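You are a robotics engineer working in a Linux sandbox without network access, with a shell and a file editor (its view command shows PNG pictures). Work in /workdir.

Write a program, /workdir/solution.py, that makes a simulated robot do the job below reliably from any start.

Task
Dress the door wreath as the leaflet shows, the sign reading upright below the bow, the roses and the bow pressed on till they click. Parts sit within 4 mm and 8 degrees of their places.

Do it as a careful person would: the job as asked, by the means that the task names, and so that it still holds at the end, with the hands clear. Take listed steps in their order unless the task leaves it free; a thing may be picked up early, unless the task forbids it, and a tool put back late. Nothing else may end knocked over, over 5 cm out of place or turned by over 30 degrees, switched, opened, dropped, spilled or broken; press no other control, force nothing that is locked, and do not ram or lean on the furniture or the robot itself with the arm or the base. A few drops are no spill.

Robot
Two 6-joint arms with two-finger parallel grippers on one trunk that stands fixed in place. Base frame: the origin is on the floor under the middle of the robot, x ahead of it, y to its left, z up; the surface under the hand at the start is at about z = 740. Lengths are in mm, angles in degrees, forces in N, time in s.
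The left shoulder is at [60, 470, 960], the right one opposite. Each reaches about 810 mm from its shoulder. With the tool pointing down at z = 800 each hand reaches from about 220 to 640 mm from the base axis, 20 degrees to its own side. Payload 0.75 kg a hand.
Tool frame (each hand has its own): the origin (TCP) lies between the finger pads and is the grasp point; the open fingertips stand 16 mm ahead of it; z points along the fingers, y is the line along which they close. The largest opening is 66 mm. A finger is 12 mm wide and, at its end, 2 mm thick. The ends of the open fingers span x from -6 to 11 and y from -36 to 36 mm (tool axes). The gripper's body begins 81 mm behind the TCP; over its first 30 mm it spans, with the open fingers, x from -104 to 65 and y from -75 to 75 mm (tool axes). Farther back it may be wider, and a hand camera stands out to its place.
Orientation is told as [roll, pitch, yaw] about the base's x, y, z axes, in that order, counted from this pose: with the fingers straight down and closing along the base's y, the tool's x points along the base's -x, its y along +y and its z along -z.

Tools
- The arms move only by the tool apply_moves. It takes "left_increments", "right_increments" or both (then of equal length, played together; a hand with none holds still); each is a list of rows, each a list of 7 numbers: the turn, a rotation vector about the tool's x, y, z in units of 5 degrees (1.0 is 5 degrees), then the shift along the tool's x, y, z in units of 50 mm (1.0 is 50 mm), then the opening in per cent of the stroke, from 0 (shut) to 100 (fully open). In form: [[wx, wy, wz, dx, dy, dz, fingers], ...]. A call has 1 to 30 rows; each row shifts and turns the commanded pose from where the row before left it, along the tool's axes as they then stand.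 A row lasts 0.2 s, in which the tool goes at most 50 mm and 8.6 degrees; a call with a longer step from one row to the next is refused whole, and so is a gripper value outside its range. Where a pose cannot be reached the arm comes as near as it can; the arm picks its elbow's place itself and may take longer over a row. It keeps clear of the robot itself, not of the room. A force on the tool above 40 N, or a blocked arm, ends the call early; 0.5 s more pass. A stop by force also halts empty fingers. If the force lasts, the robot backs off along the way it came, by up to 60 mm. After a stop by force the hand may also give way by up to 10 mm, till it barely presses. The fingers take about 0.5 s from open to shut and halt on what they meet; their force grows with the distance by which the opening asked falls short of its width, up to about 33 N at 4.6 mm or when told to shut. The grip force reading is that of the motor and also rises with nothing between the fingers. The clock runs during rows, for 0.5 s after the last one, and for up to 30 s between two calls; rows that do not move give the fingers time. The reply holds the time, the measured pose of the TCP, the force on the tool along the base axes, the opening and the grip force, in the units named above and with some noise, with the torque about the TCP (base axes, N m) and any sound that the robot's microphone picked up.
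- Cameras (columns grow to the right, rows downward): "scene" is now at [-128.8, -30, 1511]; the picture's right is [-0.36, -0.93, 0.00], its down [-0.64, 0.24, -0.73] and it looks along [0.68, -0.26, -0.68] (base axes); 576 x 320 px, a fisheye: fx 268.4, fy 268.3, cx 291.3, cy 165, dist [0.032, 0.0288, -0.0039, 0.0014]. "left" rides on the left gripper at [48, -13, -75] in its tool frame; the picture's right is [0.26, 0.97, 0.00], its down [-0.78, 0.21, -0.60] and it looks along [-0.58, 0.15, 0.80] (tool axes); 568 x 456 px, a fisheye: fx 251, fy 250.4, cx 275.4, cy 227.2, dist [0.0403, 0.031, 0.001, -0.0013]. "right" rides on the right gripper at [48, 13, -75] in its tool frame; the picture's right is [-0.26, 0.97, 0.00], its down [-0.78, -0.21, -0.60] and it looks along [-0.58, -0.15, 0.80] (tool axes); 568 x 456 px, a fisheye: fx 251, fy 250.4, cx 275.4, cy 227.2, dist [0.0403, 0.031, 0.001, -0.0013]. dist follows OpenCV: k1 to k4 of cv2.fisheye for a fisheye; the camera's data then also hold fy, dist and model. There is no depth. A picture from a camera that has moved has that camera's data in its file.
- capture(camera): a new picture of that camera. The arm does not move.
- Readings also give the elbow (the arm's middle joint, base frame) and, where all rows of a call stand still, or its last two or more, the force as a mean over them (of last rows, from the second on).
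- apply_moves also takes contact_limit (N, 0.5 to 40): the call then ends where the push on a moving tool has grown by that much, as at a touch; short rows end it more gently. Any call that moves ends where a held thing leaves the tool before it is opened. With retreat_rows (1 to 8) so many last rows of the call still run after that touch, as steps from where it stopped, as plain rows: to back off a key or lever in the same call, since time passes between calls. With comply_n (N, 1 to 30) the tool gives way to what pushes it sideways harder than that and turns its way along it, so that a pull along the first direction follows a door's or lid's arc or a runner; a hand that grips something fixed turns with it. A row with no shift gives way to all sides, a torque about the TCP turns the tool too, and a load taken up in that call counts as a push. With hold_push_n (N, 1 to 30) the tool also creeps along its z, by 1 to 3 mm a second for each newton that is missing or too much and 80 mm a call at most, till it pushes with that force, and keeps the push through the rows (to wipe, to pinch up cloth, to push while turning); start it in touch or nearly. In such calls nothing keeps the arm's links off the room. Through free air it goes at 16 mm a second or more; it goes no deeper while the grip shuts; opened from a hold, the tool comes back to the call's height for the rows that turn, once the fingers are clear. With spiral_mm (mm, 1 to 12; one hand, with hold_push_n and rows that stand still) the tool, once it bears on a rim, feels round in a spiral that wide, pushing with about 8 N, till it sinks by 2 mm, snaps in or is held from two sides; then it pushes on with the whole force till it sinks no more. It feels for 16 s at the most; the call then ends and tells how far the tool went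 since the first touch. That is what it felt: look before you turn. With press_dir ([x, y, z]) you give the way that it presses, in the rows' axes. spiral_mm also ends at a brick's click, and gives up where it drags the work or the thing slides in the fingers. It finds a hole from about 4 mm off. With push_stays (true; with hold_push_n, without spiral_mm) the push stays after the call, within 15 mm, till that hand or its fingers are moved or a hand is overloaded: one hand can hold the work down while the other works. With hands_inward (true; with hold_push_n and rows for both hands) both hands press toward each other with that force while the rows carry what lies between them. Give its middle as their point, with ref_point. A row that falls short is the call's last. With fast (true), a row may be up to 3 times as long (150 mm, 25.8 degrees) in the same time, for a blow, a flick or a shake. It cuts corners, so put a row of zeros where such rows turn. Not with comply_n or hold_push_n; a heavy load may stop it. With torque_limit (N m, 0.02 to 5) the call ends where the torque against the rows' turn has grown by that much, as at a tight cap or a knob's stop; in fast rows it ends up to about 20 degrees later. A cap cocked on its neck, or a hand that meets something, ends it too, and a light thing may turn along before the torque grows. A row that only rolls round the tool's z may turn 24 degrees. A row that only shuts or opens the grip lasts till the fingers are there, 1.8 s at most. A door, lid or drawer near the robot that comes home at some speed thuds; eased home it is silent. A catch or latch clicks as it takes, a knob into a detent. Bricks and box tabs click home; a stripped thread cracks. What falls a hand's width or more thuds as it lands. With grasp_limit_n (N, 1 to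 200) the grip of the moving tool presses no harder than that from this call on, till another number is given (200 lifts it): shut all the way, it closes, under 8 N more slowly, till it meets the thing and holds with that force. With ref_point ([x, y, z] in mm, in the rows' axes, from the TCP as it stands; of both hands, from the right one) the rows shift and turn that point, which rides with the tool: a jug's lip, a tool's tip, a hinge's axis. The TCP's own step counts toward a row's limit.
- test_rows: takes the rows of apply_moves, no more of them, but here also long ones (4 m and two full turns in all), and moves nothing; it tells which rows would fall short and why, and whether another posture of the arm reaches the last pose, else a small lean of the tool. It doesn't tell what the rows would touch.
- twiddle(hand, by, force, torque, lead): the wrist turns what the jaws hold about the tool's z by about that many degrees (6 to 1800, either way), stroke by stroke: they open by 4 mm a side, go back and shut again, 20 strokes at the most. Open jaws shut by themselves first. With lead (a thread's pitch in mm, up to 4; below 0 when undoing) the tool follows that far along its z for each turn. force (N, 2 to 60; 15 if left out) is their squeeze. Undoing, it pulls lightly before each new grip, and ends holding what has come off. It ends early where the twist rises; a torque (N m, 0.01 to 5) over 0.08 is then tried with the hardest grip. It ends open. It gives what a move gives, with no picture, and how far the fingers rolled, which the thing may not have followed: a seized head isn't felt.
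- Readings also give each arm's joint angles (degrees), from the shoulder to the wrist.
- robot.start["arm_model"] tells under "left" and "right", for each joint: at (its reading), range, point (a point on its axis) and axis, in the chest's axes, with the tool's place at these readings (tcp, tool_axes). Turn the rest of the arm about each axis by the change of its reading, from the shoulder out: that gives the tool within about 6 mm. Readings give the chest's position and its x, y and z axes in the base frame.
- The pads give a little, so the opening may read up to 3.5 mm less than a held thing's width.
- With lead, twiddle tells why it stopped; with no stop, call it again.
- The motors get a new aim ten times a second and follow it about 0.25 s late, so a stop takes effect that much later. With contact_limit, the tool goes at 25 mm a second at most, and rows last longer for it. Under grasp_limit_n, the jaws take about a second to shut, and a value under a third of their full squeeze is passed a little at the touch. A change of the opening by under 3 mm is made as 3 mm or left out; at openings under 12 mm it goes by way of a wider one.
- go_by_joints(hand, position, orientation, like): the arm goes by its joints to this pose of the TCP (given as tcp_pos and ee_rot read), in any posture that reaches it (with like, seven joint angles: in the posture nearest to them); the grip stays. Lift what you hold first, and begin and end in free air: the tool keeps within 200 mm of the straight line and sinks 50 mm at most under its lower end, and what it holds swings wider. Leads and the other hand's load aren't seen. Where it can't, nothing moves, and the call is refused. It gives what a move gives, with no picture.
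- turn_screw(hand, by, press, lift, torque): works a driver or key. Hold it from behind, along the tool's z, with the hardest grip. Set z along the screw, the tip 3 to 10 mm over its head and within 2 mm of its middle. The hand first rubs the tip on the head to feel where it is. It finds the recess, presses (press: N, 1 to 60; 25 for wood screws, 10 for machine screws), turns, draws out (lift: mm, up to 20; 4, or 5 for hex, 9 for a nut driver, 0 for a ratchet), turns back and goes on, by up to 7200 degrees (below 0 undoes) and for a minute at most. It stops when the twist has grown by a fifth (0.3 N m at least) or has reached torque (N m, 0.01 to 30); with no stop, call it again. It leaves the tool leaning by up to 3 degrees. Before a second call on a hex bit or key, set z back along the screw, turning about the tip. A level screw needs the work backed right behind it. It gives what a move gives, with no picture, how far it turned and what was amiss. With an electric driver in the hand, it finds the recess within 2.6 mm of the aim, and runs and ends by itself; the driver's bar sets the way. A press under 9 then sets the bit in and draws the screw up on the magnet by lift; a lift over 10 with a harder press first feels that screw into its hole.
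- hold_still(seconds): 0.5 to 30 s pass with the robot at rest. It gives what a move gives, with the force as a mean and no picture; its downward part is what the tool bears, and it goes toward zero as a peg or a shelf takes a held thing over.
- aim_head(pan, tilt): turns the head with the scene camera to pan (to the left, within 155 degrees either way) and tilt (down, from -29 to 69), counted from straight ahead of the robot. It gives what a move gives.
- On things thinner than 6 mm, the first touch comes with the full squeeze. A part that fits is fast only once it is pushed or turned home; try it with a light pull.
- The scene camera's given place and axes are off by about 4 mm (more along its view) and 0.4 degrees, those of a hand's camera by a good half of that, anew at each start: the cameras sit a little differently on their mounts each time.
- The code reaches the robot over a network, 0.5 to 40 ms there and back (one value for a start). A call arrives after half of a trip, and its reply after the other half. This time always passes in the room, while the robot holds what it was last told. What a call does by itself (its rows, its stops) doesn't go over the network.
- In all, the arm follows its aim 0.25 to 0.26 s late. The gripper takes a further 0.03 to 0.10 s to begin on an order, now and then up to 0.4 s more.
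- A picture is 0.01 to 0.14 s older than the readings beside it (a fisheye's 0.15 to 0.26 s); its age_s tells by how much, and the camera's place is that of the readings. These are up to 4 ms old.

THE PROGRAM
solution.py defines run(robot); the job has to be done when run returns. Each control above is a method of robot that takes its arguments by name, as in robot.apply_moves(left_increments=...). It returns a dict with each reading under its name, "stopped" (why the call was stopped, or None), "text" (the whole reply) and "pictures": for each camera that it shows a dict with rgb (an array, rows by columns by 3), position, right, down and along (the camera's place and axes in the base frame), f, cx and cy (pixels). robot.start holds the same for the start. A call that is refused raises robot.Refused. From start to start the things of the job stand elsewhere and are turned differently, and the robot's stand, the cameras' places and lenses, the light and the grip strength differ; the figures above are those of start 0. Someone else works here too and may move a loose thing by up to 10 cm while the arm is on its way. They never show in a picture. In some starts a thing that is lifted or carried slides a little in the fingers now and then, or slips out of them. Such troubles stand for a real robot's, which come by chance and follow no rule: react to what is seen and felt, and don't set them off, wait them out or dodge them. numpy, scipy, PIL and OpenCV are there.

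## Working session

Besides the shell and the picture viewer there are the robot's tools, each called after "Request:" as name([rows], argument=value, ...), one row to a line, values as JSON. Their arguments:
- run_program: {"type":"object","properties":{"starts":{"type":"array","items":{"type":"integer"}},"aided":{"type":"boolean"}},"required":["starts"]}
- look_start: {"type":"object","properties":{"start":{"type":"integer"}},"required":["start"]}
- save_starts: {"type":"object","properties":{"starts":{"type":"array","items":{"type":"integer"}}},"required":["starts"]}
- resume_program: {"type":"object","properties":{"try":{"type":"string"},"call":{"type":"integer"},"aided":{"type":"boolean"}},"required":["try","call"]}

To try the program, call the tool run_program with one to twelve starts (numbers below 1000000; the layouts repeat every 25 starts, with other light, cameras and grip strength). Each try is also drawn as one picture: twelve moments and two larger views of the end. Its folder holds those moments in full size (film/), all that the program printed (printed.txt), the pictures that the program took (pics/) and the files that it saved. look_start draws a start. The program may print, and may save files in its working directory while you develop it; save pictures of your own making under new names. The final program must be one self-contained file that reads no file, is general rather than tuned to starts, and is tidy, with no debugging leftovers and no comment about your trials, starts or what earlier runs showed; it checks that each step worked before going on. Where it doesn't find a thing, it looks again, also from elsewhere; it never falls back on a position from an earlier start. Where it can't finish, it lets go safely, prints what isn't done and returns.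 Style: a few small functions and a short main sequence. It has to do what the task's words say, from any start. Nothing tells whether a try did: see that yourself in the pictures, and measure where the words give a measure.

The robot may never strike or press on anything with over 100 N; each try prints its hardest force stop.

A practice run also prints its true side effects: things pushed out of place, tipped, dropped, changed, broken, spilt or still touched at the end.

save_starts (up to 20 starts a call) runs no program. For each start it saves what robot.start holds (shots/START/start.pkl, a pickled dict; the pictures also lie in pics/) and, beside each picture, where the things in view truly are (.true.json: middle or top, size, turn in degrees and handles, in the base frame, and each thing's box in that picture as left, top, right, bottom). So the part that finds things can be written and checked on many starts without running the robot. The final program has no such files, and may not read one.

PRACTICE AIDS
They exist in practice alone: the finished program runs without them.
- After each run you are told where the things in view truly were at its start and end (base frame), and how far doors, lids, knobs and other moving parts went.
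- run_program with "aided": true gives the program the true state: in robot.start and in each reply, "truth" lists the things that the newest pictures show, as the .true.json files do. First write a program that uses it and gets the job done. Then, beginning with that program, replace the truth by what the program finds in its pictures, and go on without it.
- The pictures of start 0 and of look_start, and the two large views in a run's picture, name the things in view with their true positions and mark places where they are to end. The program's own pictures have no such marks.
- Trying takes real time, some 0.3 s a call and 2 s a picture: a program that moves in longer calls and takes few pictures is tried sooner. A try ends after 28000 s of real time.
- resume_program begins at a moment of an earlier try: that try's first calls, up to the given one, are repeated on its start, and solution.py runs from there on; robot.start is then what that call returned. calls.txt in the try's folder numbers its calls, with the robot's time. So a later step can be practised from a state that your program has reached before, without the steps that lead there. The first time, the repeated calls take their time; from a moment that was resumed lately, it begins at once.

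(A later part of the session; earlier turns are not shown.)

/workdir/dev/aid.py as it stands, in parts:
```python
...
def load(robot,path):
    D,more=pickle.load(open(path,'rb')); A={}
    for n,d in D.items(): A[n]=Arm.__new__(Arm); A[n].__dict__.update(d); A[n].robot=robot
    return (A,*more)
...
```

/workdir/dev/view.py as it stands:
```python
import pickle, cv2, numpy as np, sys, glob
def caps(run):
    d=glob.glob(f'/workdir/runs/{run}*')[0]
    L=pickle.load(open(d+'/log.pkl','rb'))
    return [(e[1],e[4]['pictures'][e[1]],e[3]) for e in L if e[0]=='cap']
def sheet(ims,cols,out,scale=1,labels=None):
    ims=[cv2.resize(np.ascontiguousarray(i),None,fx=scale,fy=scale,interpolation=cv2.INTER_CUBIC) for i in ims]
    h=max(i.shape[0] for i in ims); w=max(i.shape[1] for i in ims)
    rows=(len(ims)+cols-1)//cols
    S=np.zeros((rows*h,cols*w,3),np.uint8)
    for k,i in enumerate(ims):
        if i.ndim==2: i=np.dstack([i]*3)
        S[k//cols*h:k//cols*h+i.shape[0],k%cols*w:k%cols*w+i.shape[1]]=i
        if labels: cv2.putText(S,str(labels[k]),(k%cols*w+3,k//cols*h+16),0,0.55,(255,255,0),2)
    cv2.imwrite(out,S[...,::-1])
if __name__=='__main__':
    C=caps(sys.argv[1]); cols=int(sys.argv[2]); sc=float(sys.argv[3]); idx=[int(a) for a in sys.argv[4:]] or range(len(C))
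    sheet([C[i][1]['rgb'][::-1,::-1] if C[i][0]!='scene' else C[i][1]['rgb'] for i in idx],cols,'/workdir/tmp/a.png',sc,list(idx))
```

Request:
run_program(starts=[315,301,322,324,323,302,309,311,312,317,319,320])

```text
start 315: the program ran to its end; ended at 2063 s after 1493 calls; force stops 0; side effects: none; picture: runs/057_start315/film.png
truly, at the start (base frame, mm): vine ring middle [490.0, 80.0, 772.0], turned -90.0 degrees; leaf rosette middle [664.0, 446.0, 754.0], turned -23.0 degrees; leaf rosette middle [617.0, 292.0, 754.0], turned -65.0 degrees; leaf rosette middle [521.0, 437.0, 754.0], turned 82.0 degrees; leaf rosette middle [504.0, 294.0, 754.0], turned -15.0 degrees; welcome sign middle [380.0, 345.0, 761.0], turned -90.0 degrees; hanging loop middle [601.0, -115.0, 754.0], turned -118.0 degrees; red rose head middle [346.0, -96.0, 771.0], turned 113.0 degrees; red rose head middle [456.0, -187.0, 771.0], turned 121.0 degrees; red rose head middle [585.0, -381.0, 762.0], turned -70.0 degrees; red rose head middle [351.0, -178.0, 771.0], turned -11.0 degrees; white rose head middle [297.0, -256.0, 758.0], turned -135.0 degrees; white rose head middle [450.0, -110.0, 769.0], turned -90.0 degrees; white rose head middle [399.0, -374.0, 760.0], turned -3.0 degrees; gold bow middle [748.0, -226.0, 754.0], turned -145.0 degrees; wreath board middle [495.0, 80.0, 749.0], turned -90.0 degrees
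truly, at the end (base frame, mm): vine ring middle [416.0, 27.0, 772.0], turned -90.0 degrees; leaf rosette middle [487.0, 94.0, 780.0], turned -89.0 degrees; leaf rosette middle [487.0, -47.0, 780.0], turned -90.0 degrees; leaf rosette middle [348.0, 102.0, 780.0], turned 55.0 degrees; leaf rosette middle [349.0, -44.0, 780.0], turned -17.0 degrees; welcome sign middle [417.0, 27.0, 777.0], turned -90.0 degrees; red rose head middle [487.0, 98.0, 808.0], turned 118.0 degrees; red rose head middle [487.0, -43.0, 808.0], turned 66.0 degrees; red rose head middle [345.0, -43.0, 808.0], turned 7.0 degrees; red rose head middle [345.0, 98.0, 808.0], turned -74.0 degrees; white rose head middle [416.0, -73.0, 807.0], turned 115.0 degrees; white rose head middle [416.0, 127.0, 807.0], turned -132.0 degrees; white rose head middle [316.0, 27.0, 807.0], turned -5.0 degrees; gold bow middle [503.0, 27.0, 800.0], turned -88.0 degrees; folded pink t-shirt middle [495.0, 626.0, 771.0], turned -89.0 degrees; folded pink t-shirt middle [505.0, 630.0, 750.0], turned -91.0 degrees
The wreath is dressed.

start 301: the program ran to its end; ended at 2287 s after 1648 calls; force stops 0; side effects: none; picture: runs/057_start301/film.png
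truly, at the start (base frame, mm): vine ring middle [562.0, 23.0, 772.0], turned 4.0 degrees; leaf rosette middle [688.0, 370.0, 754.0], turned -157.0 degrees; leaf rosette middle [656.0, 238.0, 754.0], turned -65.0 degrees; leaf rosette middle [542.0, 359.0, 754.0], turned -40.0 degrees; leaf rosette middle [543.0, 241.0, 754.0], turned -15.0 degrees; welcome sign middle [419.0, 292.0, 761.0], turned -90.0 degrees; hanging loop middle [652.0, -173.0, 754.0], turned -90.0 degrees; red rose head middle [373.0, -3.0, 771.0], turned 155.0 degrees; red rose head middle [490.0, -248.0, 771.0], turned -90.0 degrees; red rose head middle [438.0, -428.0, 762.0], turned 168.0 degrees; red rose head middle [567.0, -266.0, 771.0], turned 92.0 degrees; white rose head middle [370.0, -236.0, 769.0], turned 0.0 degrees; white rose head middle [553.0, -152.0, 769.0], turned -96.0 degrees; white rose head middle [487.0, -333.0, 769.0], turned -90.0 degrees; gold bow middle [674.0, -387.0, 758.0], turned 64.0 degrees; wreath board middle [534.0, 27.0, 749.0], turned -90.0 degrees
truly, at the end (base frame, mm): vine ring middle [415.0, -25.0, 772.0], turned -93.0 degrees; leaf rosette middle [485.0, 41.0, 780.0], turned -164.0 degrees; leaf rosette middle [479.0, -100.0, 780.0], turned -166.0 degrees; leaf rosette middle [348.0, 45.0, 780.0], turned -93.0 degrees; leaf rosette middle [341.0, -96.0, 780.0], turned -94.0 degrees; welcome sign middle [415.0, -25.0, 777.0], turned -93.0 degrees; red rose head middle [489.0, 42.0, 808.0], turned 162.0 degrees; red rose head middle [348.0, 49.0, 808.0], turned -2.0 degrees; red rose head middle [342.0, -93.0, 808.0], turned -146.0 degrees; red rose head middle [483.0, -99.0, 808.0], turned 80.0 degrees; white rose head middle [316.0, -21.0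, 807.0], turned 73.0 degrees; white rose head middle [420.0, 74.0, 807.0], turned -151.0 degrees; white rose head middle [411.0, -125.0, 807.0], turned -108.0 degrees; gold bow middle [503.0, -29.0, 800.0], turned -93.0 degrees; folded pink t-shirt middle [545.0, 575.0, 771.0], turned -89.0 degrees; folded pink t-shirt middle [555.0, 579.0, 750.0], turned -91.0 degrees
The wreath is dressed.

start 322: the program ran to its end; ended at 3257 s after 2115 calls; force stops 0; side effects: none; picture: runs/057_start322/film.png
truly, at the start (base frame, mm): vine ring middle [490.0, 30.0, 772.0], turned -90.0 degrees; leaf rosette middle [724.0, 384.0, 745.0], turned -134.0 degrees; leaf rosette middle [646.0, 230.0, 754.0], turned 14.0 degrees; leaf rosette middle [481.0, 395.0, 754.0], turned -168.0 degrees; leaf rosette middle [528.0, 245.0, 754.0], turned -3.0 degrees; welcome sign middle [380.0, 295.0, 761.0], turned -90.0 degrees; hanging loop middle [597.0, -184.0, 754.0], turned 37.0 degrees; red rose head middle [365.0, -160.0, 771.0], turned -90.0 degrees; red rose head middle [445.0, -272.0, 771.0], turned 129.0 degrees; red rose head middle [313.0, -411.0, 762.0], turned 18.0 degrees; red rose head middle [570.0, -389.0, 760.0], turned -57.0 degrees; white rose head middle [296.0, -231.0, 758.0], turned 83.0 degrees; white rose head middle [502.0, -150.0, 769.0], turned -150.0 degrees; white rose head middle [449.0, -418.0, 760.0], turned -78.0 degrees; gold bow middle [684.0, -319.0, 764.0], turned -102.0 degrees; wreath board middle [495.0, 30.0, 749.0], turned -90.0 degrees
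truly, at the end (base frame, mm): vine ring middle [416.0, -31.0, 772.0], turned -90.0 degrees; leaf rosette middle [485.0, 43.0, 780.0], turned 127.0 degrees; leaf rosette middle [491.0, -102.0, 780.0], turned -19.0 degrees; leaf rosette middle [344.0, 42.0, 780.0], turned 126.0 degrees; leaf rosette middle [350.0, -103.0, 780.0], turned -18.0 degrees; welcome sign middle [417.0, -30.0, 777.0], turned -90.0 degrees; hanging loop middle [549.0, -31.0, 779.0], turned -90.0 degrees; red rose head middle [487.0, 40.0, 808.0], turned -15.0 degrees; red rose head middle [345.0, 39.0, 808.0], turned -101.0 degrees; red rose head middle [346.0, -102.0, 808.0], turned 71.0 degrees; red rose head middle [487.0, -102.0, 808.0], turned 41.0 degrees; white rose head middle [417.0, -131.0, 807.0], turned -3.0 degrees; white rose head middle [416.0, 69.0, 807.0], turned 167.0 degrees; white rose head middle [316.0, -32.0, 807.0], turned 75.0 degrees; gold bow middle [504.0, -30.0, 800.0], turned -93.0 degrees; folded pink t-shirt middle [495.0, 575.0, 771.0], turned -89.0 degrees
The wreath is dressed.

start 324: the program ran to its end; ended at 1959 s after 1413 calls; force stops 0; side effects: none; picture: runs/057_start324/film.png
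truly, at the start (base frame, mm): vine ring middle [490.0, 30.0, 772.0], turned -90.0 degrees; leaf rosette middle [676.0, 329.0, 754.0], turned 127.0 degrees; leaf rosette middle [612.0, 212.0, 754.0], turned -96.0 degrees; leaf rosette middle [503.0, 363.0, 754.0], turned -40.0 degrees; leaf rosette middle [504.0, 244.0, 754.0], turned -15.0 degrees; welcome sign middle [380.0, 295.0, 761.0], turned -90.0 degrees; hanging loop middle [612.0, -170.0, 754.0], turned -90.0 degrees; red rose head middle [365.0, -160.0, 771.0], turned -90.0 degrees; red rose head middle [417.0, -263.0, 771.0], turned -90.0 degrees; red rose head middle [315.0, -434.0, 762.0], turned -137.0 degrees; red rose head middle [443.0, -423.0, 762.0], turned -76.0 degrees; white rose head middle [320.0, -91.0, 769.0], turned 168.0 degrees; white rose head middle [511.0, -170.0, 769.0], turned 151.0 degrees; white rose head middle [490.0, -325.0, 769.0], turned 161.0 degrees; gold bow middle [641.0, -376.0, 764.0], turned 173.0 degrees; wreath board middle [495.0, 30.0, 749.0], turned -90.0 degrees
truly, at the end (base frame, mm): vine ring middle [418.0, 28.0, 772.0], turned -92.0 degrees; leaf rosette middle [488.0, 100.0, 780.0], turned 126.0 degrees; leaf rosette middle [346.0, 99.0, 780.0], turned -163.0 degrees; leaf rosette middle [483.0, -46.0, 780.0], turned -165.0 degrees; leaf rosette middle [349.0, -42.0, 780.0], turned -22.0 degrees; welcome sign middle [419.0, 29.0, 777.0], turned -92.0 degrees; red rose head middle [491.0, 97.0, 808.0], turned -18.0 degrees; red rose head middle [349.0, 101.0, 808.0], turned 70.0 degrees; red rose head middle [345.0, -41.0, 808.0], turned -106.0 degrees; red rose head middle [486.0, -45.0, 808.0], turned 55.0 degrees; white rose head middle [421.0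, 128.0, 807.0], turned -76.0 degrees; white rose head middle [318.0, 31.0, 807.0], turned -142.0 degrees; white rose head middle [415.0, -72.0, 807.0], turned 153.0 degrees; gold bow middle [505.0, 26.0, 800.0], turned -93.0 degrees; folded pink t-shirt middle [495.0, 576.0, 771.0], turned -89.0 degrees; folded pink t-shirt middle [505.0, 580.0, 750.0], turned -91.0 degrees
The wreath is dressed.

start 323: the program ran to its end; ended at 2251 s after 1634 calls; force stops 0; side effects: none; picture: runs/057_start323/film.png
truly, at the start (base frame, mm): vine ring middle [516.0, 114.0, 772.0], turned -2.0 degrees; leaf rosette middle [642.0, 485.0, 754.0], turned -112.0 degrees; leaf rosette middle [608.0, 339.0, 754.0], turned -65.0 degrees; leaf rosette middle [493.0, 486.0, 754.0], turned -116.0 degrees; leaf rosette middle [495.0, 342.0, 754.0], turned -15.0 degrees; welcome sign middle [371.0, 392.0, 761.0], turned -90.0 degrees; hanging loop middle [329.0, 32.0, 753.0], turned -87.0 degrees; red rose head middle [358.0, -63.0, 771.0], turned -90.0 degrees; red rose head middle [491.0, -170.0, 771.0], turned 101.0 degrees; red rose head middle [360.0, -157.0, 771.0], turned 115.0 degrees; red rose head middle [590.0, -303.0, 762.0], turned 167.0 degrees; white rose head middle [504.0, -257.0, 769.0], turned 64.0 degrees; white rose head middle [574.0, -74.0, 769.0], turned 56.0 degrees; white rose head middle [382.0, -318.0, 760.0], turned 160.0 degrees; gold bow middle [601.0, -172.0, 763.0], turned -90.0 degrees; wreath board middle [487.0, 128.0, 749.0], turned -90.0 degrees
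truly, at the end (base frame, mm): vine ring middle [418.0, 73.0, 772.0], turned -89.0 degrees; leaf rosette middle [484.0, 144.0, 780.0], turned -162.0 degrees; leaf rosette middle [490.0, -1.0, 780.0], turned -89.0 degrees; leaf rosette middle [343.0, 141.0, 780.0], turned -161.0 degrees; leaf rosette middle [353.0, 0.0, 780.0], turned -18.0 degrees; welcome sign middle [419.0, 74.0, 777.0], turned -89.0 degrees; hanging loop middle [551.0, 77.0, 779.0], turned -86.0 degrees; red rose head middle [488.0, 145.0, 808.0], turned -27.0 degrees; red rose head middle [490.0, 3.0, 808.0], turned 157.0 degrees; red rose head middle [346.0, 142.0, 808.0], turned 52.0 degrees; red rose head middle [349.0, 1.0, 808.0], turned 177.0 degrees; white rose head middle [318.0, 71.0, 807.0], turned 80.0 degrees; white rose head middle [417.0, 173.0, 807.0], turned 48.0 degrees; white rose head middle [420.0, -27.0, 807.0], turned -128.0 degrees; gold bow middle [506.0, 74.0, 800.0], turned -89.0 degrees; folded pink t-shirt middle [495.0, 675.0, 771.0], turned -89.0 degrees
The wreath is dressed.

start 302: the program ran to its end; ended at 2132 s after 1571 calls; force stops 0; side effects: none; picture: runs/057_start302/film.png
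truly, at the start (base frame, mm): vine ring middle [490.0, -70.0, 772.0], turned -90.0 degrees; leaf rosette middle [632.0, 299.0, 754.0], turned 100.0 degrees; leaf rosette middle [617.0, 141.0, 754.0], turned -65.0 degrees; leaf rosette middle [502.0, 277.0, 754.0], turned -80.0 degrees; leaf rosette middle [504.0, 144.0, 754.0], turned -15.0 degrees; welcome sign middle [380.0, 195.0, 761.0], turned -90.0 degrees; hanging loop middle [612.0, -270.0, 754.0], turned -90.0 degrees; red rose head middle [365.0, -260.0, 771.0], turned -90.0 degrees; red rose head middle [450.0, -345.0, 771.0], turned -90.0 degrees; red rose head middle [322.0, -420.0, 771.0], turned -157.0 degrees; red rose head middle [566.0, -490.0, 759.0], turned 4.0 degrees; white rose head middle [534.0, -396.0, 769.0], turned 34.0 degrees; white rose head middle [463.0, -243.0, 769.0], turned -37.0 degrees; white rose head middle [393.0, -518.0, 760.0], turned -7.0 degrees; gold bow middle [724.0, -299.0, 754.0], turned 73.0 degrees; wreath board middle [495.0, -70.0, 749.0], turned -90.0 degrees
truly, at the end (base frame, mm): vine ring middle [415.0, -49.0, 772.0], turned -89.0 degrees; leaf rosette middle [487.0, 26.0, 780.0], turned 53.0 degrees; leaf rosette middle [487.0, -122.0, 780.0], turned -90.0 degrees; leaf rosette middle [343.0, 16.0, 780.0], turned -88.0 degrees; leaf rosette middle [347.0, -125.0, 780.0], turned -88.0 degrees; welcome sign middle [415.0, -49.0, 777.0], turned -89.0 degrees; hanging loop middle [547.0, -45.0, 779.0], turned -86.0 degrees; red rose head middle [484.0, 23.0, 808.0], turned 33.0 degrees; red rose head middle [343.0, 20.0, 808.0], turned -47.0 degrees; red rose head middle [487.0, -118.0, 808.0], turned 116.0 degrees; red rose head middle [346.0, -121.0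, 808.0], turned -135.0 degrees; white rose head middle [315.0, -51.0, 807.0], turned 71.0 degrees; white rose head middle [413.0, 51.0, 807.0], turned -99.0 degrees; white rose head middle [417.0, -149.0, 807.0], turned 13.0 degrees; gold bow middle [502.0, -47.0, 800.0], turned -90.0 degrees; folded pink t-shirt middle [495.0, 475.0, 771.0], turned -89.0 degrees
The wreath is dressed.

start 309: the program ran to its end; ended at 2392 s after 1727 calls; force stops 0; side effects: none; picture: runs/057_start309/film.png
truly, at the start (base frame, mm): vine ring middle [490.0, -20.0, 772.0], turned -90.0 degrees; leaf rosette middle [730.0, 349.0, 745.0], turned 101.0 degrees; leaf rosette middle [617.0, 191.0, 754.0], turned -65.0 degrees; leaf rosette middle [485.0, 319.0, 754.0], turned -79.0 degrees; leaf rosette middle [504.0, 194.0, 754.0], turned -15.0 degrees; welcome sign middle [380.0, 245.0, 761.0], turned -90.0 degrees; hanging loop middle [612.0, -220.0, 754.0], turned -90.0 degrees; red rose head middle [365.0, -210.0, 771.0], turned -90.0 degrees; red rose head middle [408.0, -306.0, 771.0], turned -15.0 degrees; red rose head middle [365.0, -380.0, 771.0], turned -90.0 degrees; red rose head middle [531.0, -295.0, 771.0], turned -55.0 degrees; white rose head middle [537.0, -392.0, 769.0], turned -41.0 degrees; white rose head middle [436.0, -224.0, 769.0], turned 175.0 degrees; white rose head middle [438.0, -470.0, 760.0], turned 87.0 degrees; gold bow middle [708.0, -326.0, 754.0], turned -148.0 degrees; wreath board middle [495.0, -20.0, 749.0], turned -90.0 degrees
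truly, at the end (base frame, mm): vine ring middle [415.0, -33.0, 772.0], turned -88.0 degrees; leaf rosette middle [487.0, 40.0, 780.0], turned -18.0 degrees; leaf rosette middle [485.0, -102.0, 780.0], turned -163.0 degrees; leaf rosette middle [343.0, 31.0, 780.0], turned -84.0 degrees; leaf rosette middle [348.0, -110.0, 780.0], turned -82.0 degrees; welcome sign middle [416.0, -32.0, 777.0], turned -88.0 degrees; red rose head middle [483.0, 41.0, 808.0], turned 178.0 degrees; red rose head middle [489.0, -101.0, 808.0], turned 14.0 degrees; red rose head middle [348.0, -106.0, 808.0], turned -56.0 degrees; red rose head middle [342.0, 35.0, 808.0], turned -48.0 degrees; white rose head middle [411.0, 67.0, 807.0], turned -65.0 degrees; white rose head middle [315.0, -37.0, 807.0], turned 128.0 degrees; white rose head middle [419.0, -133.0, 807.0], turned 94.0 degrees; gold bow middle [503.0, -28.0, 800.0], turned -93.0 degrees; folded pink t-shirt middle [495.0, 525.0, 771.0], turned -89.0 degrees; folded pink t-shirt middle [505.0, 529.0, 750.0], turned -91.0 degrees
The wreath is dressed.

start 311: the program ran to its end; ended at 1965 s after 1443 calls; force stops 0; side effects: none; picture: runs/057_start311/film.png
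truly, at the start (base frame, mm): vine ring middle [448.0, -31.0, 772.0], turned -89.0 degrees; leaf rosette middle [629.0, 233.0, 754.0], turned -149.0 degrees; leaf rosette middle [644.0, 74.0, 754.0], turned 40.0 degrees; leaf rosette middle [481.0, 344.0, 754.0], turned 70.0 degrees; leaf rosette middle [504.0, 194.0, 754.0], turned -15.0 degrees; welcome sign middle [380.0, 245.0, 761.0], turned -90.0 degrees; hanging loop middle [612.0, -220.0, 754.0], turned -90.0 degrees; red rose head middle [386.0, -208.0, 771.0], turned -177.0 degrees; red rose head middle [410.0, -471.0, 762.0], turned 15.0 degrees; red rose head middle [295.0, -411.0, 759.0], turned 160.0 degrees; red rose head middle [573.0, -489.0, 762.0], turned -12.0 degrees; white rose head middle [456.0, -284.0, 769.0], turned -130.0 degrees; white rose head middle [473.0, -209.0, 769.0], turned 93.0 degrees; white rose head middle [471.0, -372.0, 769.0], turned -90.0 degrees; gold bow middle [764.0, -366.0, 754.0], turned 23.0 degrees; wreath board middle [495.0, -20.0, 749.0], turned -90.0 degrees
truly, at the end (base frame, mm): vine ring middle [425.0, -3.0, 772.0], turned -89.0 degrees; leaf rosette middle [491.0, 68.0, 780.0], turned -165.0 degrees; leaf rosette middle [498.0, -69.0, 780.0], turned 54.0 degrees; leaf rosette middle [355.0, 70.0, 780.0], turned 53.0 degrees; leaf rosette middle [359.0, -75.0, 780.0], turned -15.0 degrees; welcome sign middle [425.0, -2.0, 777.0], turned -89.0 degrees; hanging loop middle [557.0, -2.0, 779.0], turned -91.0 degrees; red rose head middle [494.0, 69.0, 808.0], turned 79.0 degrees; red rose head middle [497.0, -72.0, 808.0], turned 145.0 degrees; red rose head middle [353.0, 67.0, 808.0], turned 76.0 degrees; red rose head middle [355.0, -74.0,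 808.0], turned 63.0 degrees; white rose head middle [325.0, -4.0, 807.0], turned -46.0 degrees; white rose head middle [423.0, 97.0, 807.0], turned 169.0 degrees; white rose head middle [426.0, -103.0, 807.0], turned -95.0 degrees; gold bow middle [512.0, -1.0, 800.0], turned -90.0 degrees; folded pink t-shirt middle [495.0, 526.0, 771.0], turned -89.0 degrees
The wreath is dressed.

start 312: the program ran to its end; ended at 2049 s after 1455 calls; force stops 0; side effects: none; picture: runs/057_start312/film.png
truly, at the start (base frame, mm): vine ring middle [503.0, -13.0, 772.0], turned -91.0 degrees; leaf rosette middle [685.0, 338.0, 754.0], turned 112.0 degrees; leaf rosette middle [633.0, 196.0, 754.0], turned -66.0 degrees; leaf rosette middle [532.0, 352.0, 754.0], turned 177.0 degrees; leaf rosette middle [480.0, 222.0, 754.0], turned -102.0 degrees; welcome sign middle [397.0, 254.0, 761.0], turned -91.0 degrees; hanging loop middle [605.0, -220.0, 754.0], turned 114.0 degrees; red rose head middle [332.0, -138.0, 771.0], turned -165.0 degrees; red rose head middle [458.0, -287.0, 771.0], turned -91.0 degrees; red rose head middle [590.0, -323.0, 771.0], turned 59.0 degrees; red rose head middle [539.0, -508.0, 762.0], turned -137.0 degrees; white rose head middle [309.0, 118.0, 760.0], turned -7.0 degrees; white rose head middle [505.0, -178.0, 769.0], turned 84.0 degrees; white rose head middle [386.0, -464.0, 760.0], turned -153.0 degrees; gold bow middle [747.0, -318.0, 754.0], turned -95.0 degrees; wreath board middle [508.0, -13.0, 749.0], turned -91.0 degrees
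truly, at the end (base frame, mm): vine ring middle [444.0, -24.0, 772.0], turned -87.0 degrees; leaf rosette middle [513.0, 55.0, 780.0], turned 59.0 degrees; leaf rosette middle [515.0, -91.0, 780.0], turned -160.0 degrees; leaf rosette middle [368.0, 46.0, 780.0], turned 128.0 degrees; leaf rosette middle [378.0, -102.0, 780.0], turned -88.0 degrees; welcome sign middle [445.0, -23.0, 777.0], turned -87.0 degrees; red rose head middle [511.0, 51.0, 808.0], turned -131.0 degrees; red rose head middle [370.0, 43.0, 808.0], turned -121.0 degrees; red rose head middle [519.0, -90.0, 808.0], turned 86.0 degrees; red rose head middle [378.0, -98.0, 808.0], turned -70.0 degrees; white rose head middle [439.0, 76.0, 807.0], turned 72.0 degrees; white rose head middle [344.0, -29.0, 807.0], turned 154.0 degrees; white rose head middle [450.0, -124.0, 807.0], turned -139.0 degrees; gold bow middle [532.0, -18.0, 800.0], turned -91.0 degrees; folded pink t-shirt middle [495.0, 525.0, 771.0], turned -89.0 degrees; folded pink t-shirt middle [505.0, 529.0, 750.0], turned -91.0 degrees
The wreath is dressed.

start 317: the program ran to its end; ended at 1970 s after 1416 calls; force stops 0; side effects: none; picture: runs/057_start317/film.png
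truly, at the start (base frame, mm): vine ring middle [440.0, 80.0, 772.0], turned -90.0 degrees; leaf rosette middle [695.0, 443.0, 745.0], turned -138.0 degrees; leaf rosette middle [567.0, 291.0, 754.0], turned -65.0 degrees; leaf rosette middle [477.0, 455.0, 754.0], turned 3.0 degrees; leaf rosette middle [416.0, 296.0, 754.0], turned -88.0 degrees; welcome sign middle [330.0, 345.0, 761.0], turned -90.0 degrees; hanging loop middle [612.0, -64.0, 754.0], turned -163.0 degrees; red rose head middle [342.0, -136.0, 771.0], turned 84.0 degrees; red rose head middle [388.0, -278.0, 771.0], turned 3.0 degrees; red rose head middle [285.0, -220.0, 771.0], turned 23.0 degrees; red rose head middle [492.0, -348.0, 762.0], turned 147.0 degrees; white rose head middle [555.0, -235.0, 769.0], turned 56.0 degrees; white rose head middle [435.0, -97.0, 769.0], turned -25.0 degrees; white rose head middle [400.0, -369.0, 760.0], turned -85.0 degrees; gold bow middle [697.0, -237.0, 754.0], turned -67.0 degrees; wreath board middle [445.0, 80.0, 749.0], turned -90.0 degrees
truly, at the end (base frame, mm): vine ring middle [373.0, 44.0, 772.0], turned -92.0 degrees; leaf rosette middle [446.0, 108.0, 780.0], turned -92.0 degrees; leaf rosette middle [437.0, -30.0, 780.0], turned -163.0 degrees; leaf rosette middle [308.0, 117.0, 780.0], turned -18.0 degrees; leaf rosette middle [299.0, -28.0, 780.0], turned -92.0 degrees; welcome sign middle [372.0, 45.0, 777.0], turned -92.0 degrees; hanging loop middle [505.0, 40.0, 779.0], turned -92.0 degrees; red rose head middle [446.0, 112.0, 808.0], turned 54.0 degrees; red rose head middle [441.0, -29.0, 808.0], turned 103.0 degrees; red rose head middle [304.0, 117.0, 808.0], turned -55.0 degrees; red rose head middle [299.0, -24.0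, 808.0], turned 144.0 degrees; white rose head middle [273.0, 48.0, 807.0], turned 124.0 degrees; white rose head middle [376.0, 144.0, 807.0], turned -66.0 degrees; white rose head middle [369.0, -56.0, 807.0], turned -91.0 degrees; gold bow middle [460.0, 41.0, 800.0], turned -93.0 degrees; folded pink t-shirt middle [445.0, 625.0, 771.0], turned -89.0 degrees
The wreath is dressed.

start 319: the program ran to its end; ended at 2368 s after 1756 calls; force stops 0; side effects: none; picture: runs/057_start319/film.png
truly, at the start (base frame, mm): vine ring middle [422.0, 130.0, 772.0], turned -178.0 degrees; leaf rosette middle [610.0, 492.0, 754.0], turned 164.0 degrees; leaf rosette middle [589.0, 322.0, 754.0], turned -94.0 degrees; leaf rosette middle [495.0, 494.0, 754.0], turned -73.0 degrees; leaf rosette middle [454.0, 344.0, 754.0], turned -15.0 degrees; welcome sign middle [330.0, 395.0, 761.0], turned -90.0 degrees; hanging loop middle [620.0, 69.0, 754.0], turned -89.0 degrees; red rose head middle [315.0, -60.0, 771.0], turned -90.0 degrees; red rose head middle [381.0, -139.0, 771.0], turned -155.0 degrees; red rose head middle [289.0, -338.0, 762.0], turned -152.0 degrees; red rose head middle [513.0, -232.0, 771.0], turned 125.0 degrees; white rose head middle [483.0, -139.0, 769.0], turned 105.0 degrees; white rose head middle [457.0, -42.0, 769.0], turned 61.0 degrees; white rose head middle [409.0, -300.0, 760.0], turned -76.0 degrees; gold bow middle [683.0, -231.0, 754.0], turned -70.0 degrees; wreath board middle [445.0, 130.0, 749.0], turned -90.0 degrees
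truly, at the end (base frame, mm): vine ring middle [376.0, 76.0, 772.0], turned -85.0 degrees; leaf rosette middle [443.0, 156.0, 780.0], turned 60.0 degrees; leaf rosette middle [449.0, 10.0, 780.0], turned -157.0 degrees; leaf rosette middle [301.0, 136.0, 780.0], turned -87.0 degrees; leaf rosette middle [316.0, -1.0, 780.0], turned -16.0 degrees; welcome sign middle [377.0, 76.0, 777.0], turned -85.0 degrees; hanging loop middle [508.0, 88.0, 779.0], turned -84.0 degrees; red rose head middle [441.0, 152.0, 808.0], turned -65.0 degrees; red rose head middle [300.0, 141.0, 808.0], turned 168.0 degrees; red rose head middle [312.0, 0.0, 808.0], turned 160.0 degrees; red rose head middle [453.0, 11.0, 808.0], turned -143.0 degrees; white rose head middle [277.0, 68.0, 807.0], turned 152.0 degrees; white rose head middle [368.0, 176.0, 807.0], turned -56.0 degrees; white rose head middle [385.0, -24.0, 807.0], turned -92.0 degrees; gold bow middle [464.0, 84.0, 800.0], turned -89.0 degrees; folded pink t-shirt middle [445.0, 675.0, 771.0], turned -89.0 degrees
The wreath is dressed.

start 320: the program ran to its end; ended at 2152 s after 1536 calls; force stops 0; side effects: none; picture: runs/057_start320/film.png
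truly, at the start (base frame, mm): vine ring middle [540.0, -20.0, 772.0], turned -90.0 degrees; leaf rosette middle [665.0, 311.0, 754.0], turned -90.0 degrees; leaf rosette middle [646.0, 174.0, 754.0], turned 93.0 degrees; leaf rosette middle [539.0, 358.0, 754.0], turned -96.0 degrees; leaf rosette middle [517.0, 189.0, 754.0], turned -71.0 degrees; welcome sign middle [430.0, 245.0, 761.0], turned -90.0 degrees; hanging loop middle [662.0, -220.0, 754.0], turned -90.0 degrees; red rose head middle [435.0, -219.0, 771.0], turned 1.0 degrees; red rose head middle [549.0, -361.0, 771.0], turned 97.0 degrees; red rose head middle [420.0, -482.0, 762.0], turned -102.0 degrees; red rose head middle [625.0, -343.0, 771.0], turned -163.0 degrees; white rose head middle [415.0, -295.0, 769.0], turned -90.0 degrees; white rose head middle [512.0, -226.0, 769.0], turned -176.0 degrees; white rose head middle [511.0, -472.0, 760.0], turned -20.0 degrees; gold bow middle [759.0, -387.0, 754.0], turned 123.0 degrees; wreath board middle [545.0, -20.0, 749.0], turned -90.0 degrees
truly, at the end (base frame, mm): vine ring middle [421.0, -59.0, 772.0], turned -88.0 degrees; leaf rosette middle [490.0, -128.0, 780.0], turned -160.0 degrees; leaf rosette middle [350.0, 13.0, 780.0], turned 56.0 degrees; leaf rosette middle [485.0, 13.0, 780.0], turned -161.0 degrees; leaf rosette middle [349.0, -133.0, 780.0], turned -159.0 degrees; welcome sign middle [421.0, -59.0, 777.0], turned -88.0 degrees; hanging loop middle [553.0, -54.0, 779.0], turned -88.0 degrees; red rose head middle [489.0, 14.0, 808.0], turned 105.0 degrees; red rose head middle [347.0, 9.0, 808.0], turned -153.0 degrees; red rose head middle [353.0, -132.0, 808.0], turned -63.0 degrees; red rose head middle [494.0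, -127.0, 808.0], turned -166.0 degrees; white rose head middle [321.0, -63.0, 807.0], turned -108.0 degrees; white rose head middle [417.0, 41.0, 807.0], turned 144.0 degrees; white rose head middle [424.0, -159.0, 807.0], turned -11.0 degrees; gold bow middle [508.0, -55.0, 800.0], turned -89.0 degrees; folded pink t-shirt middle [545.0, 525.0, 771.0], turned -89.0 degrees
The wreath is dressed.
```

```bash
cd /workdir && cat tmp/endsheet.py && ls runs/057_start315 runs/057_start315/film && python3 tmp/endsheet.py 57 13,14,15,16 315,301,324,309,312 0.6
```

```text
# last close-ups of each start of a run: the view in which the ring's top is nearest the middle of the picture
import sys,glob,json,cv2,numpy as np,os
sys.path.insert(0,'/workdir/dev')
from view import sheet
ims=[];lab=[]
for d in sorted(glob.glob(f'/workdir/runs/{int(sys.argv[1]):03d}_start*')):
    if len(sys.argv)>3 and d.split('start')[1] not in sys.argv[3].split(','): continue
    P=sorted(glob.glob(d+'/pics/*.png'),key=lambda p:int(os.path.basename(p).split('_')[0]))
    for i in map(int,sys.argv[2].split(',')):
        ims.append(cv2.imread(P[-i])[...,::-1]); lab.append(d.split('start')[1]+' '+os.path.basename(P[-i]))
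sheet(ims,4,'/workdir/tmp/a.png',float(sys.argv[4]) if len(sys.argv)>4 else .7,lab)
runs/057_start315:
calls.txt
film
film.png
pics
printed.txt
solution.py

runs/057_start315/film:
00_0s.png
01_48s.png
02_119s.png
03_186s.png
04_287s.png
05_549s.png
06_679s.png
07_933s.png
08_1146s.png
09_1409s.png
10_1930s.png
11_2063s.png
```

View /workdir/tmp/a.png

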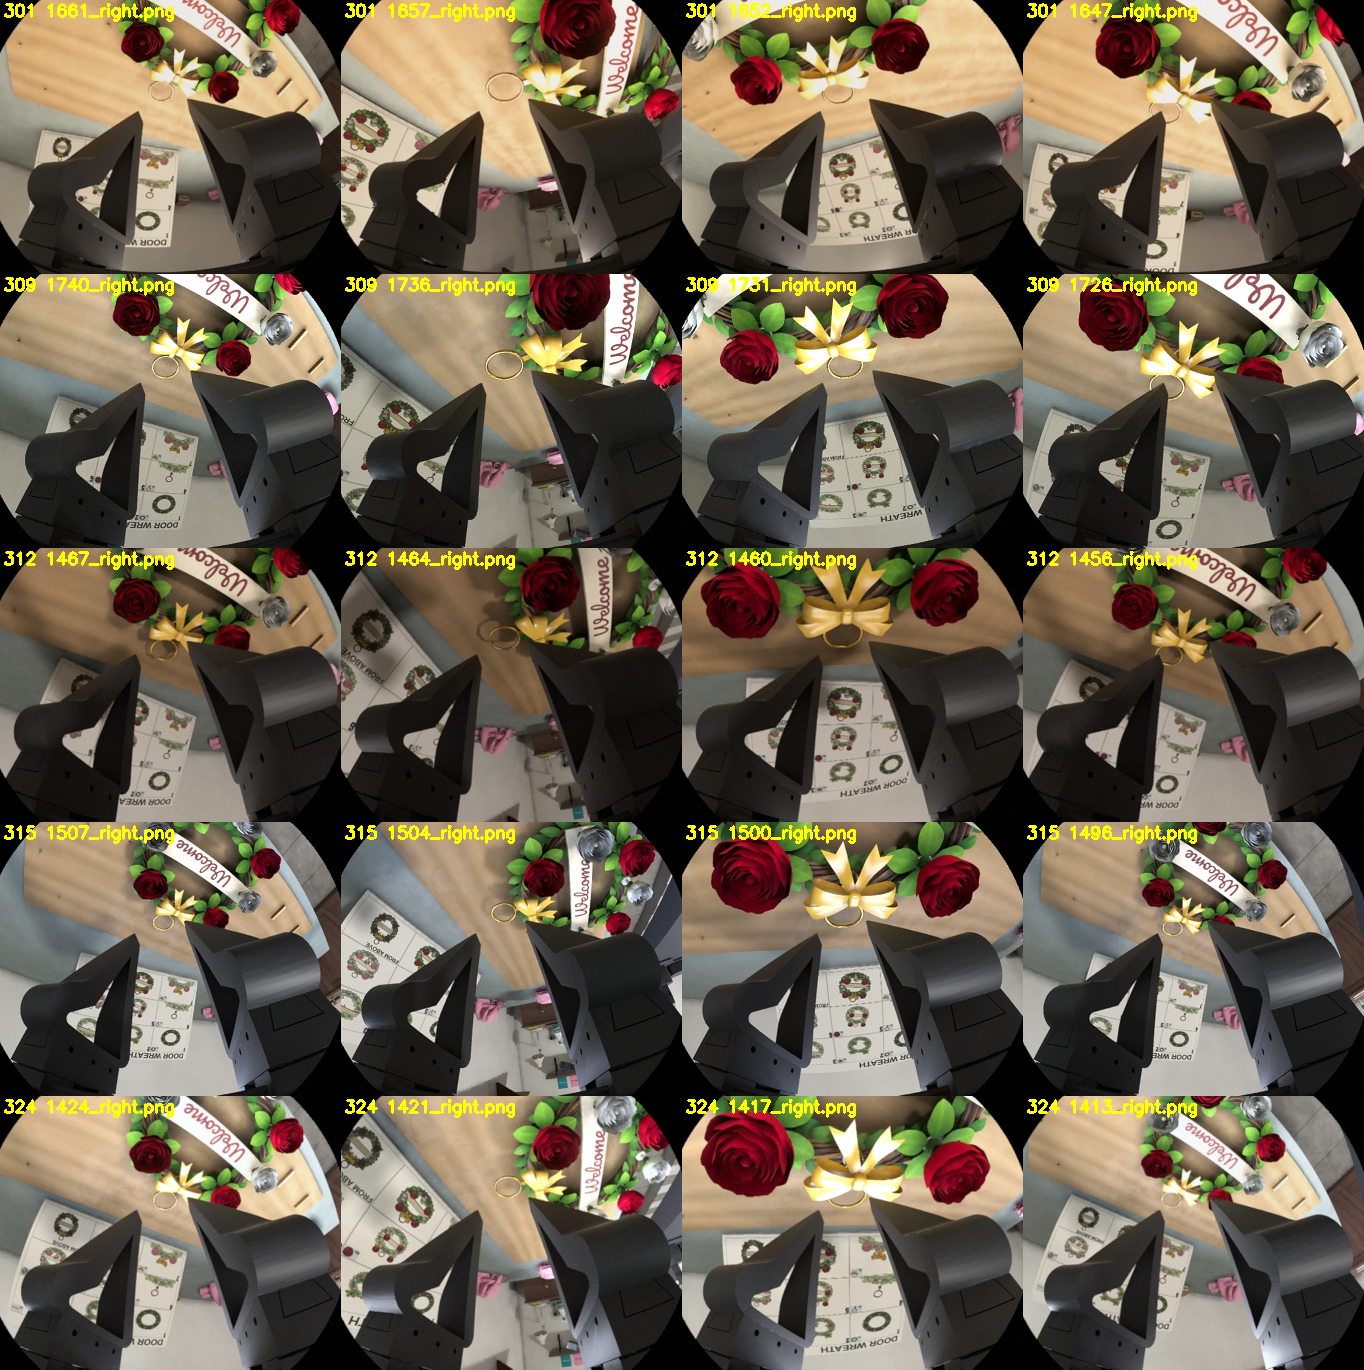

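```bash
cd /workdir && head -5 runs/057_start322/calls.txt | cut -c1-250; for d in runs/057_start*; do echo "$d: $(wc -l < $d/calls.txt) calls; stops: $(grep -ci 'stop\|left the\|slip\|thud' $d/calls.txt)"; cat $d/printed.txt | tail -3; done; cut -d' ' -f3- runs/057_start322/calls.txt | awk '{print $2,$3}' | sort | uniq -c | sort -rn | head
```

```text
1 4.0 s apply_moves
2 8.0 s apply_moves
3 9.2 s aim_head
4 10.2 s hold_still
5 10.2 s capture
runs/057_start301: 1648 calls; stops: 0
The wreath is dressed.
runs/057_start302: 1571 calls; stops: 0
The wreath is dressed.
runs/057_start309: 1727 calls; stops: 0
The wreath is dressed.
runs/057_start311: 1443 calls; stops: 0
The wreath is dressed.
runs/057_start312: 1455 calls; stops: 0
The wreath is dressed.
runs/057_start315: 1493 calls; stops: 0
The wreath is dressed.
runs/057_start317: 1416 calls; stops: 0
The wreath is dressed.
runs/057_start319: 1756 calls; stops: 0
The wreath is dressed.
runs/057_start320: 1536 calls; stops: 0
The wreath is dressed.
runs/057_start322: 2115 calls; stops: 0
The wreath is dressed.
runs/057_start323: 1634 calls; stops: 0
The wreath is dressed.
runs/057_start324: 1413 calls; stops: 0
The wreath is dressed.
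   1656 apply_moves 
    453 capture 
      3 hold_still 
      3 aim_head 
```

View /workdir/runs/057_start322/film.png

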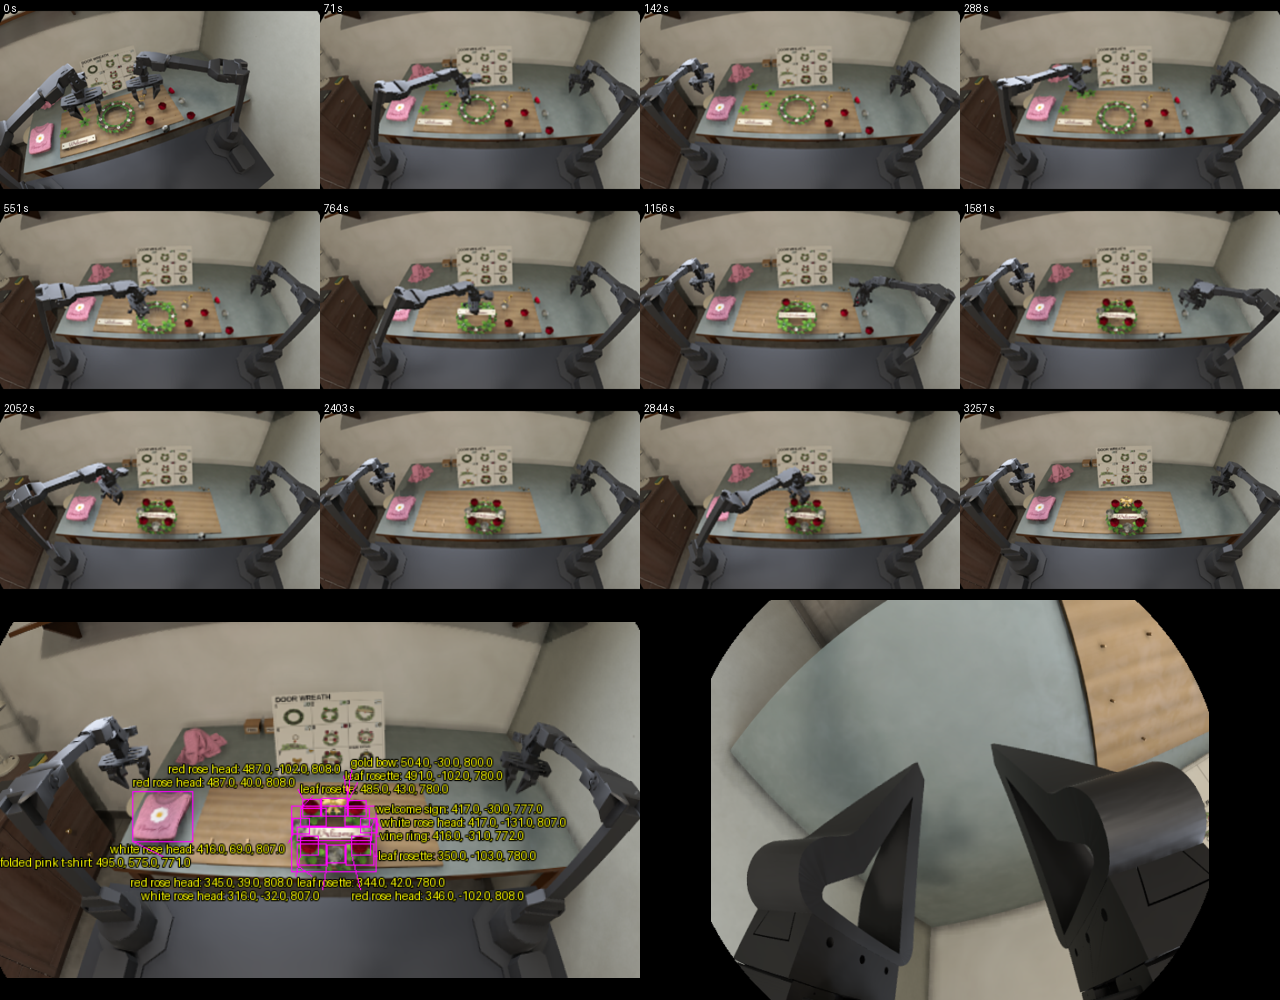

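```bash
cd /workdir && ls runs/057_start322/pics | head -6; cat runs/057_start322/pics/$(ls runs/057_start322/pics | grep json | sed -n 20p); python3 - <<'E'
import sys,glob,json,cv2,numpy as np,os
sys.path.insert(0,'/workdir/dev')
from view import sheet
d='/workdir/runs/057_start322'
P=sorted(glob.glob(d+'/pics/*.png'),key=lambda p:int(os.path.basename(p).split('_')[0]))
# low pictures only (hand low = picking or threading)
sel=[]
for p in P:
    j=json.load(open(p[:-4]+'.json'))
    if 'scene' in p: continue
    if j['position'][2]<935 and int(os.path.basename(p).split('_')[0])>700: sel.append(p)
print(len(P),len(sel))
sel=sel[::max(1,len(sel)//80+1)]
sheet([cv2.imread(p)[40:330,130:430,::-1] for p in sel],10,'/workdir/tmp/a.png',.5,[os.path.basename(p)[:-8] for p in sel])
E
```

```text
000_left.json
000_left.png
000_right.json
000_right.png
000_scene.json
000_scene.png
{"position": [377.5, 49.7, 944.1], "right": [-0.0688, 0.9973, -0.0241], "down": [0.5528, 0.0583, 0.8313], "along": [0.8305, 0.0439, -0.5553], "f": 251.0, "cx": 275.4, "cy": 227.2, "fy": 250.4, "dist": [0.0403, 0.031, 0.001, -0.0013], "model": "fisheye", "age_s": 0.232}456 129
```

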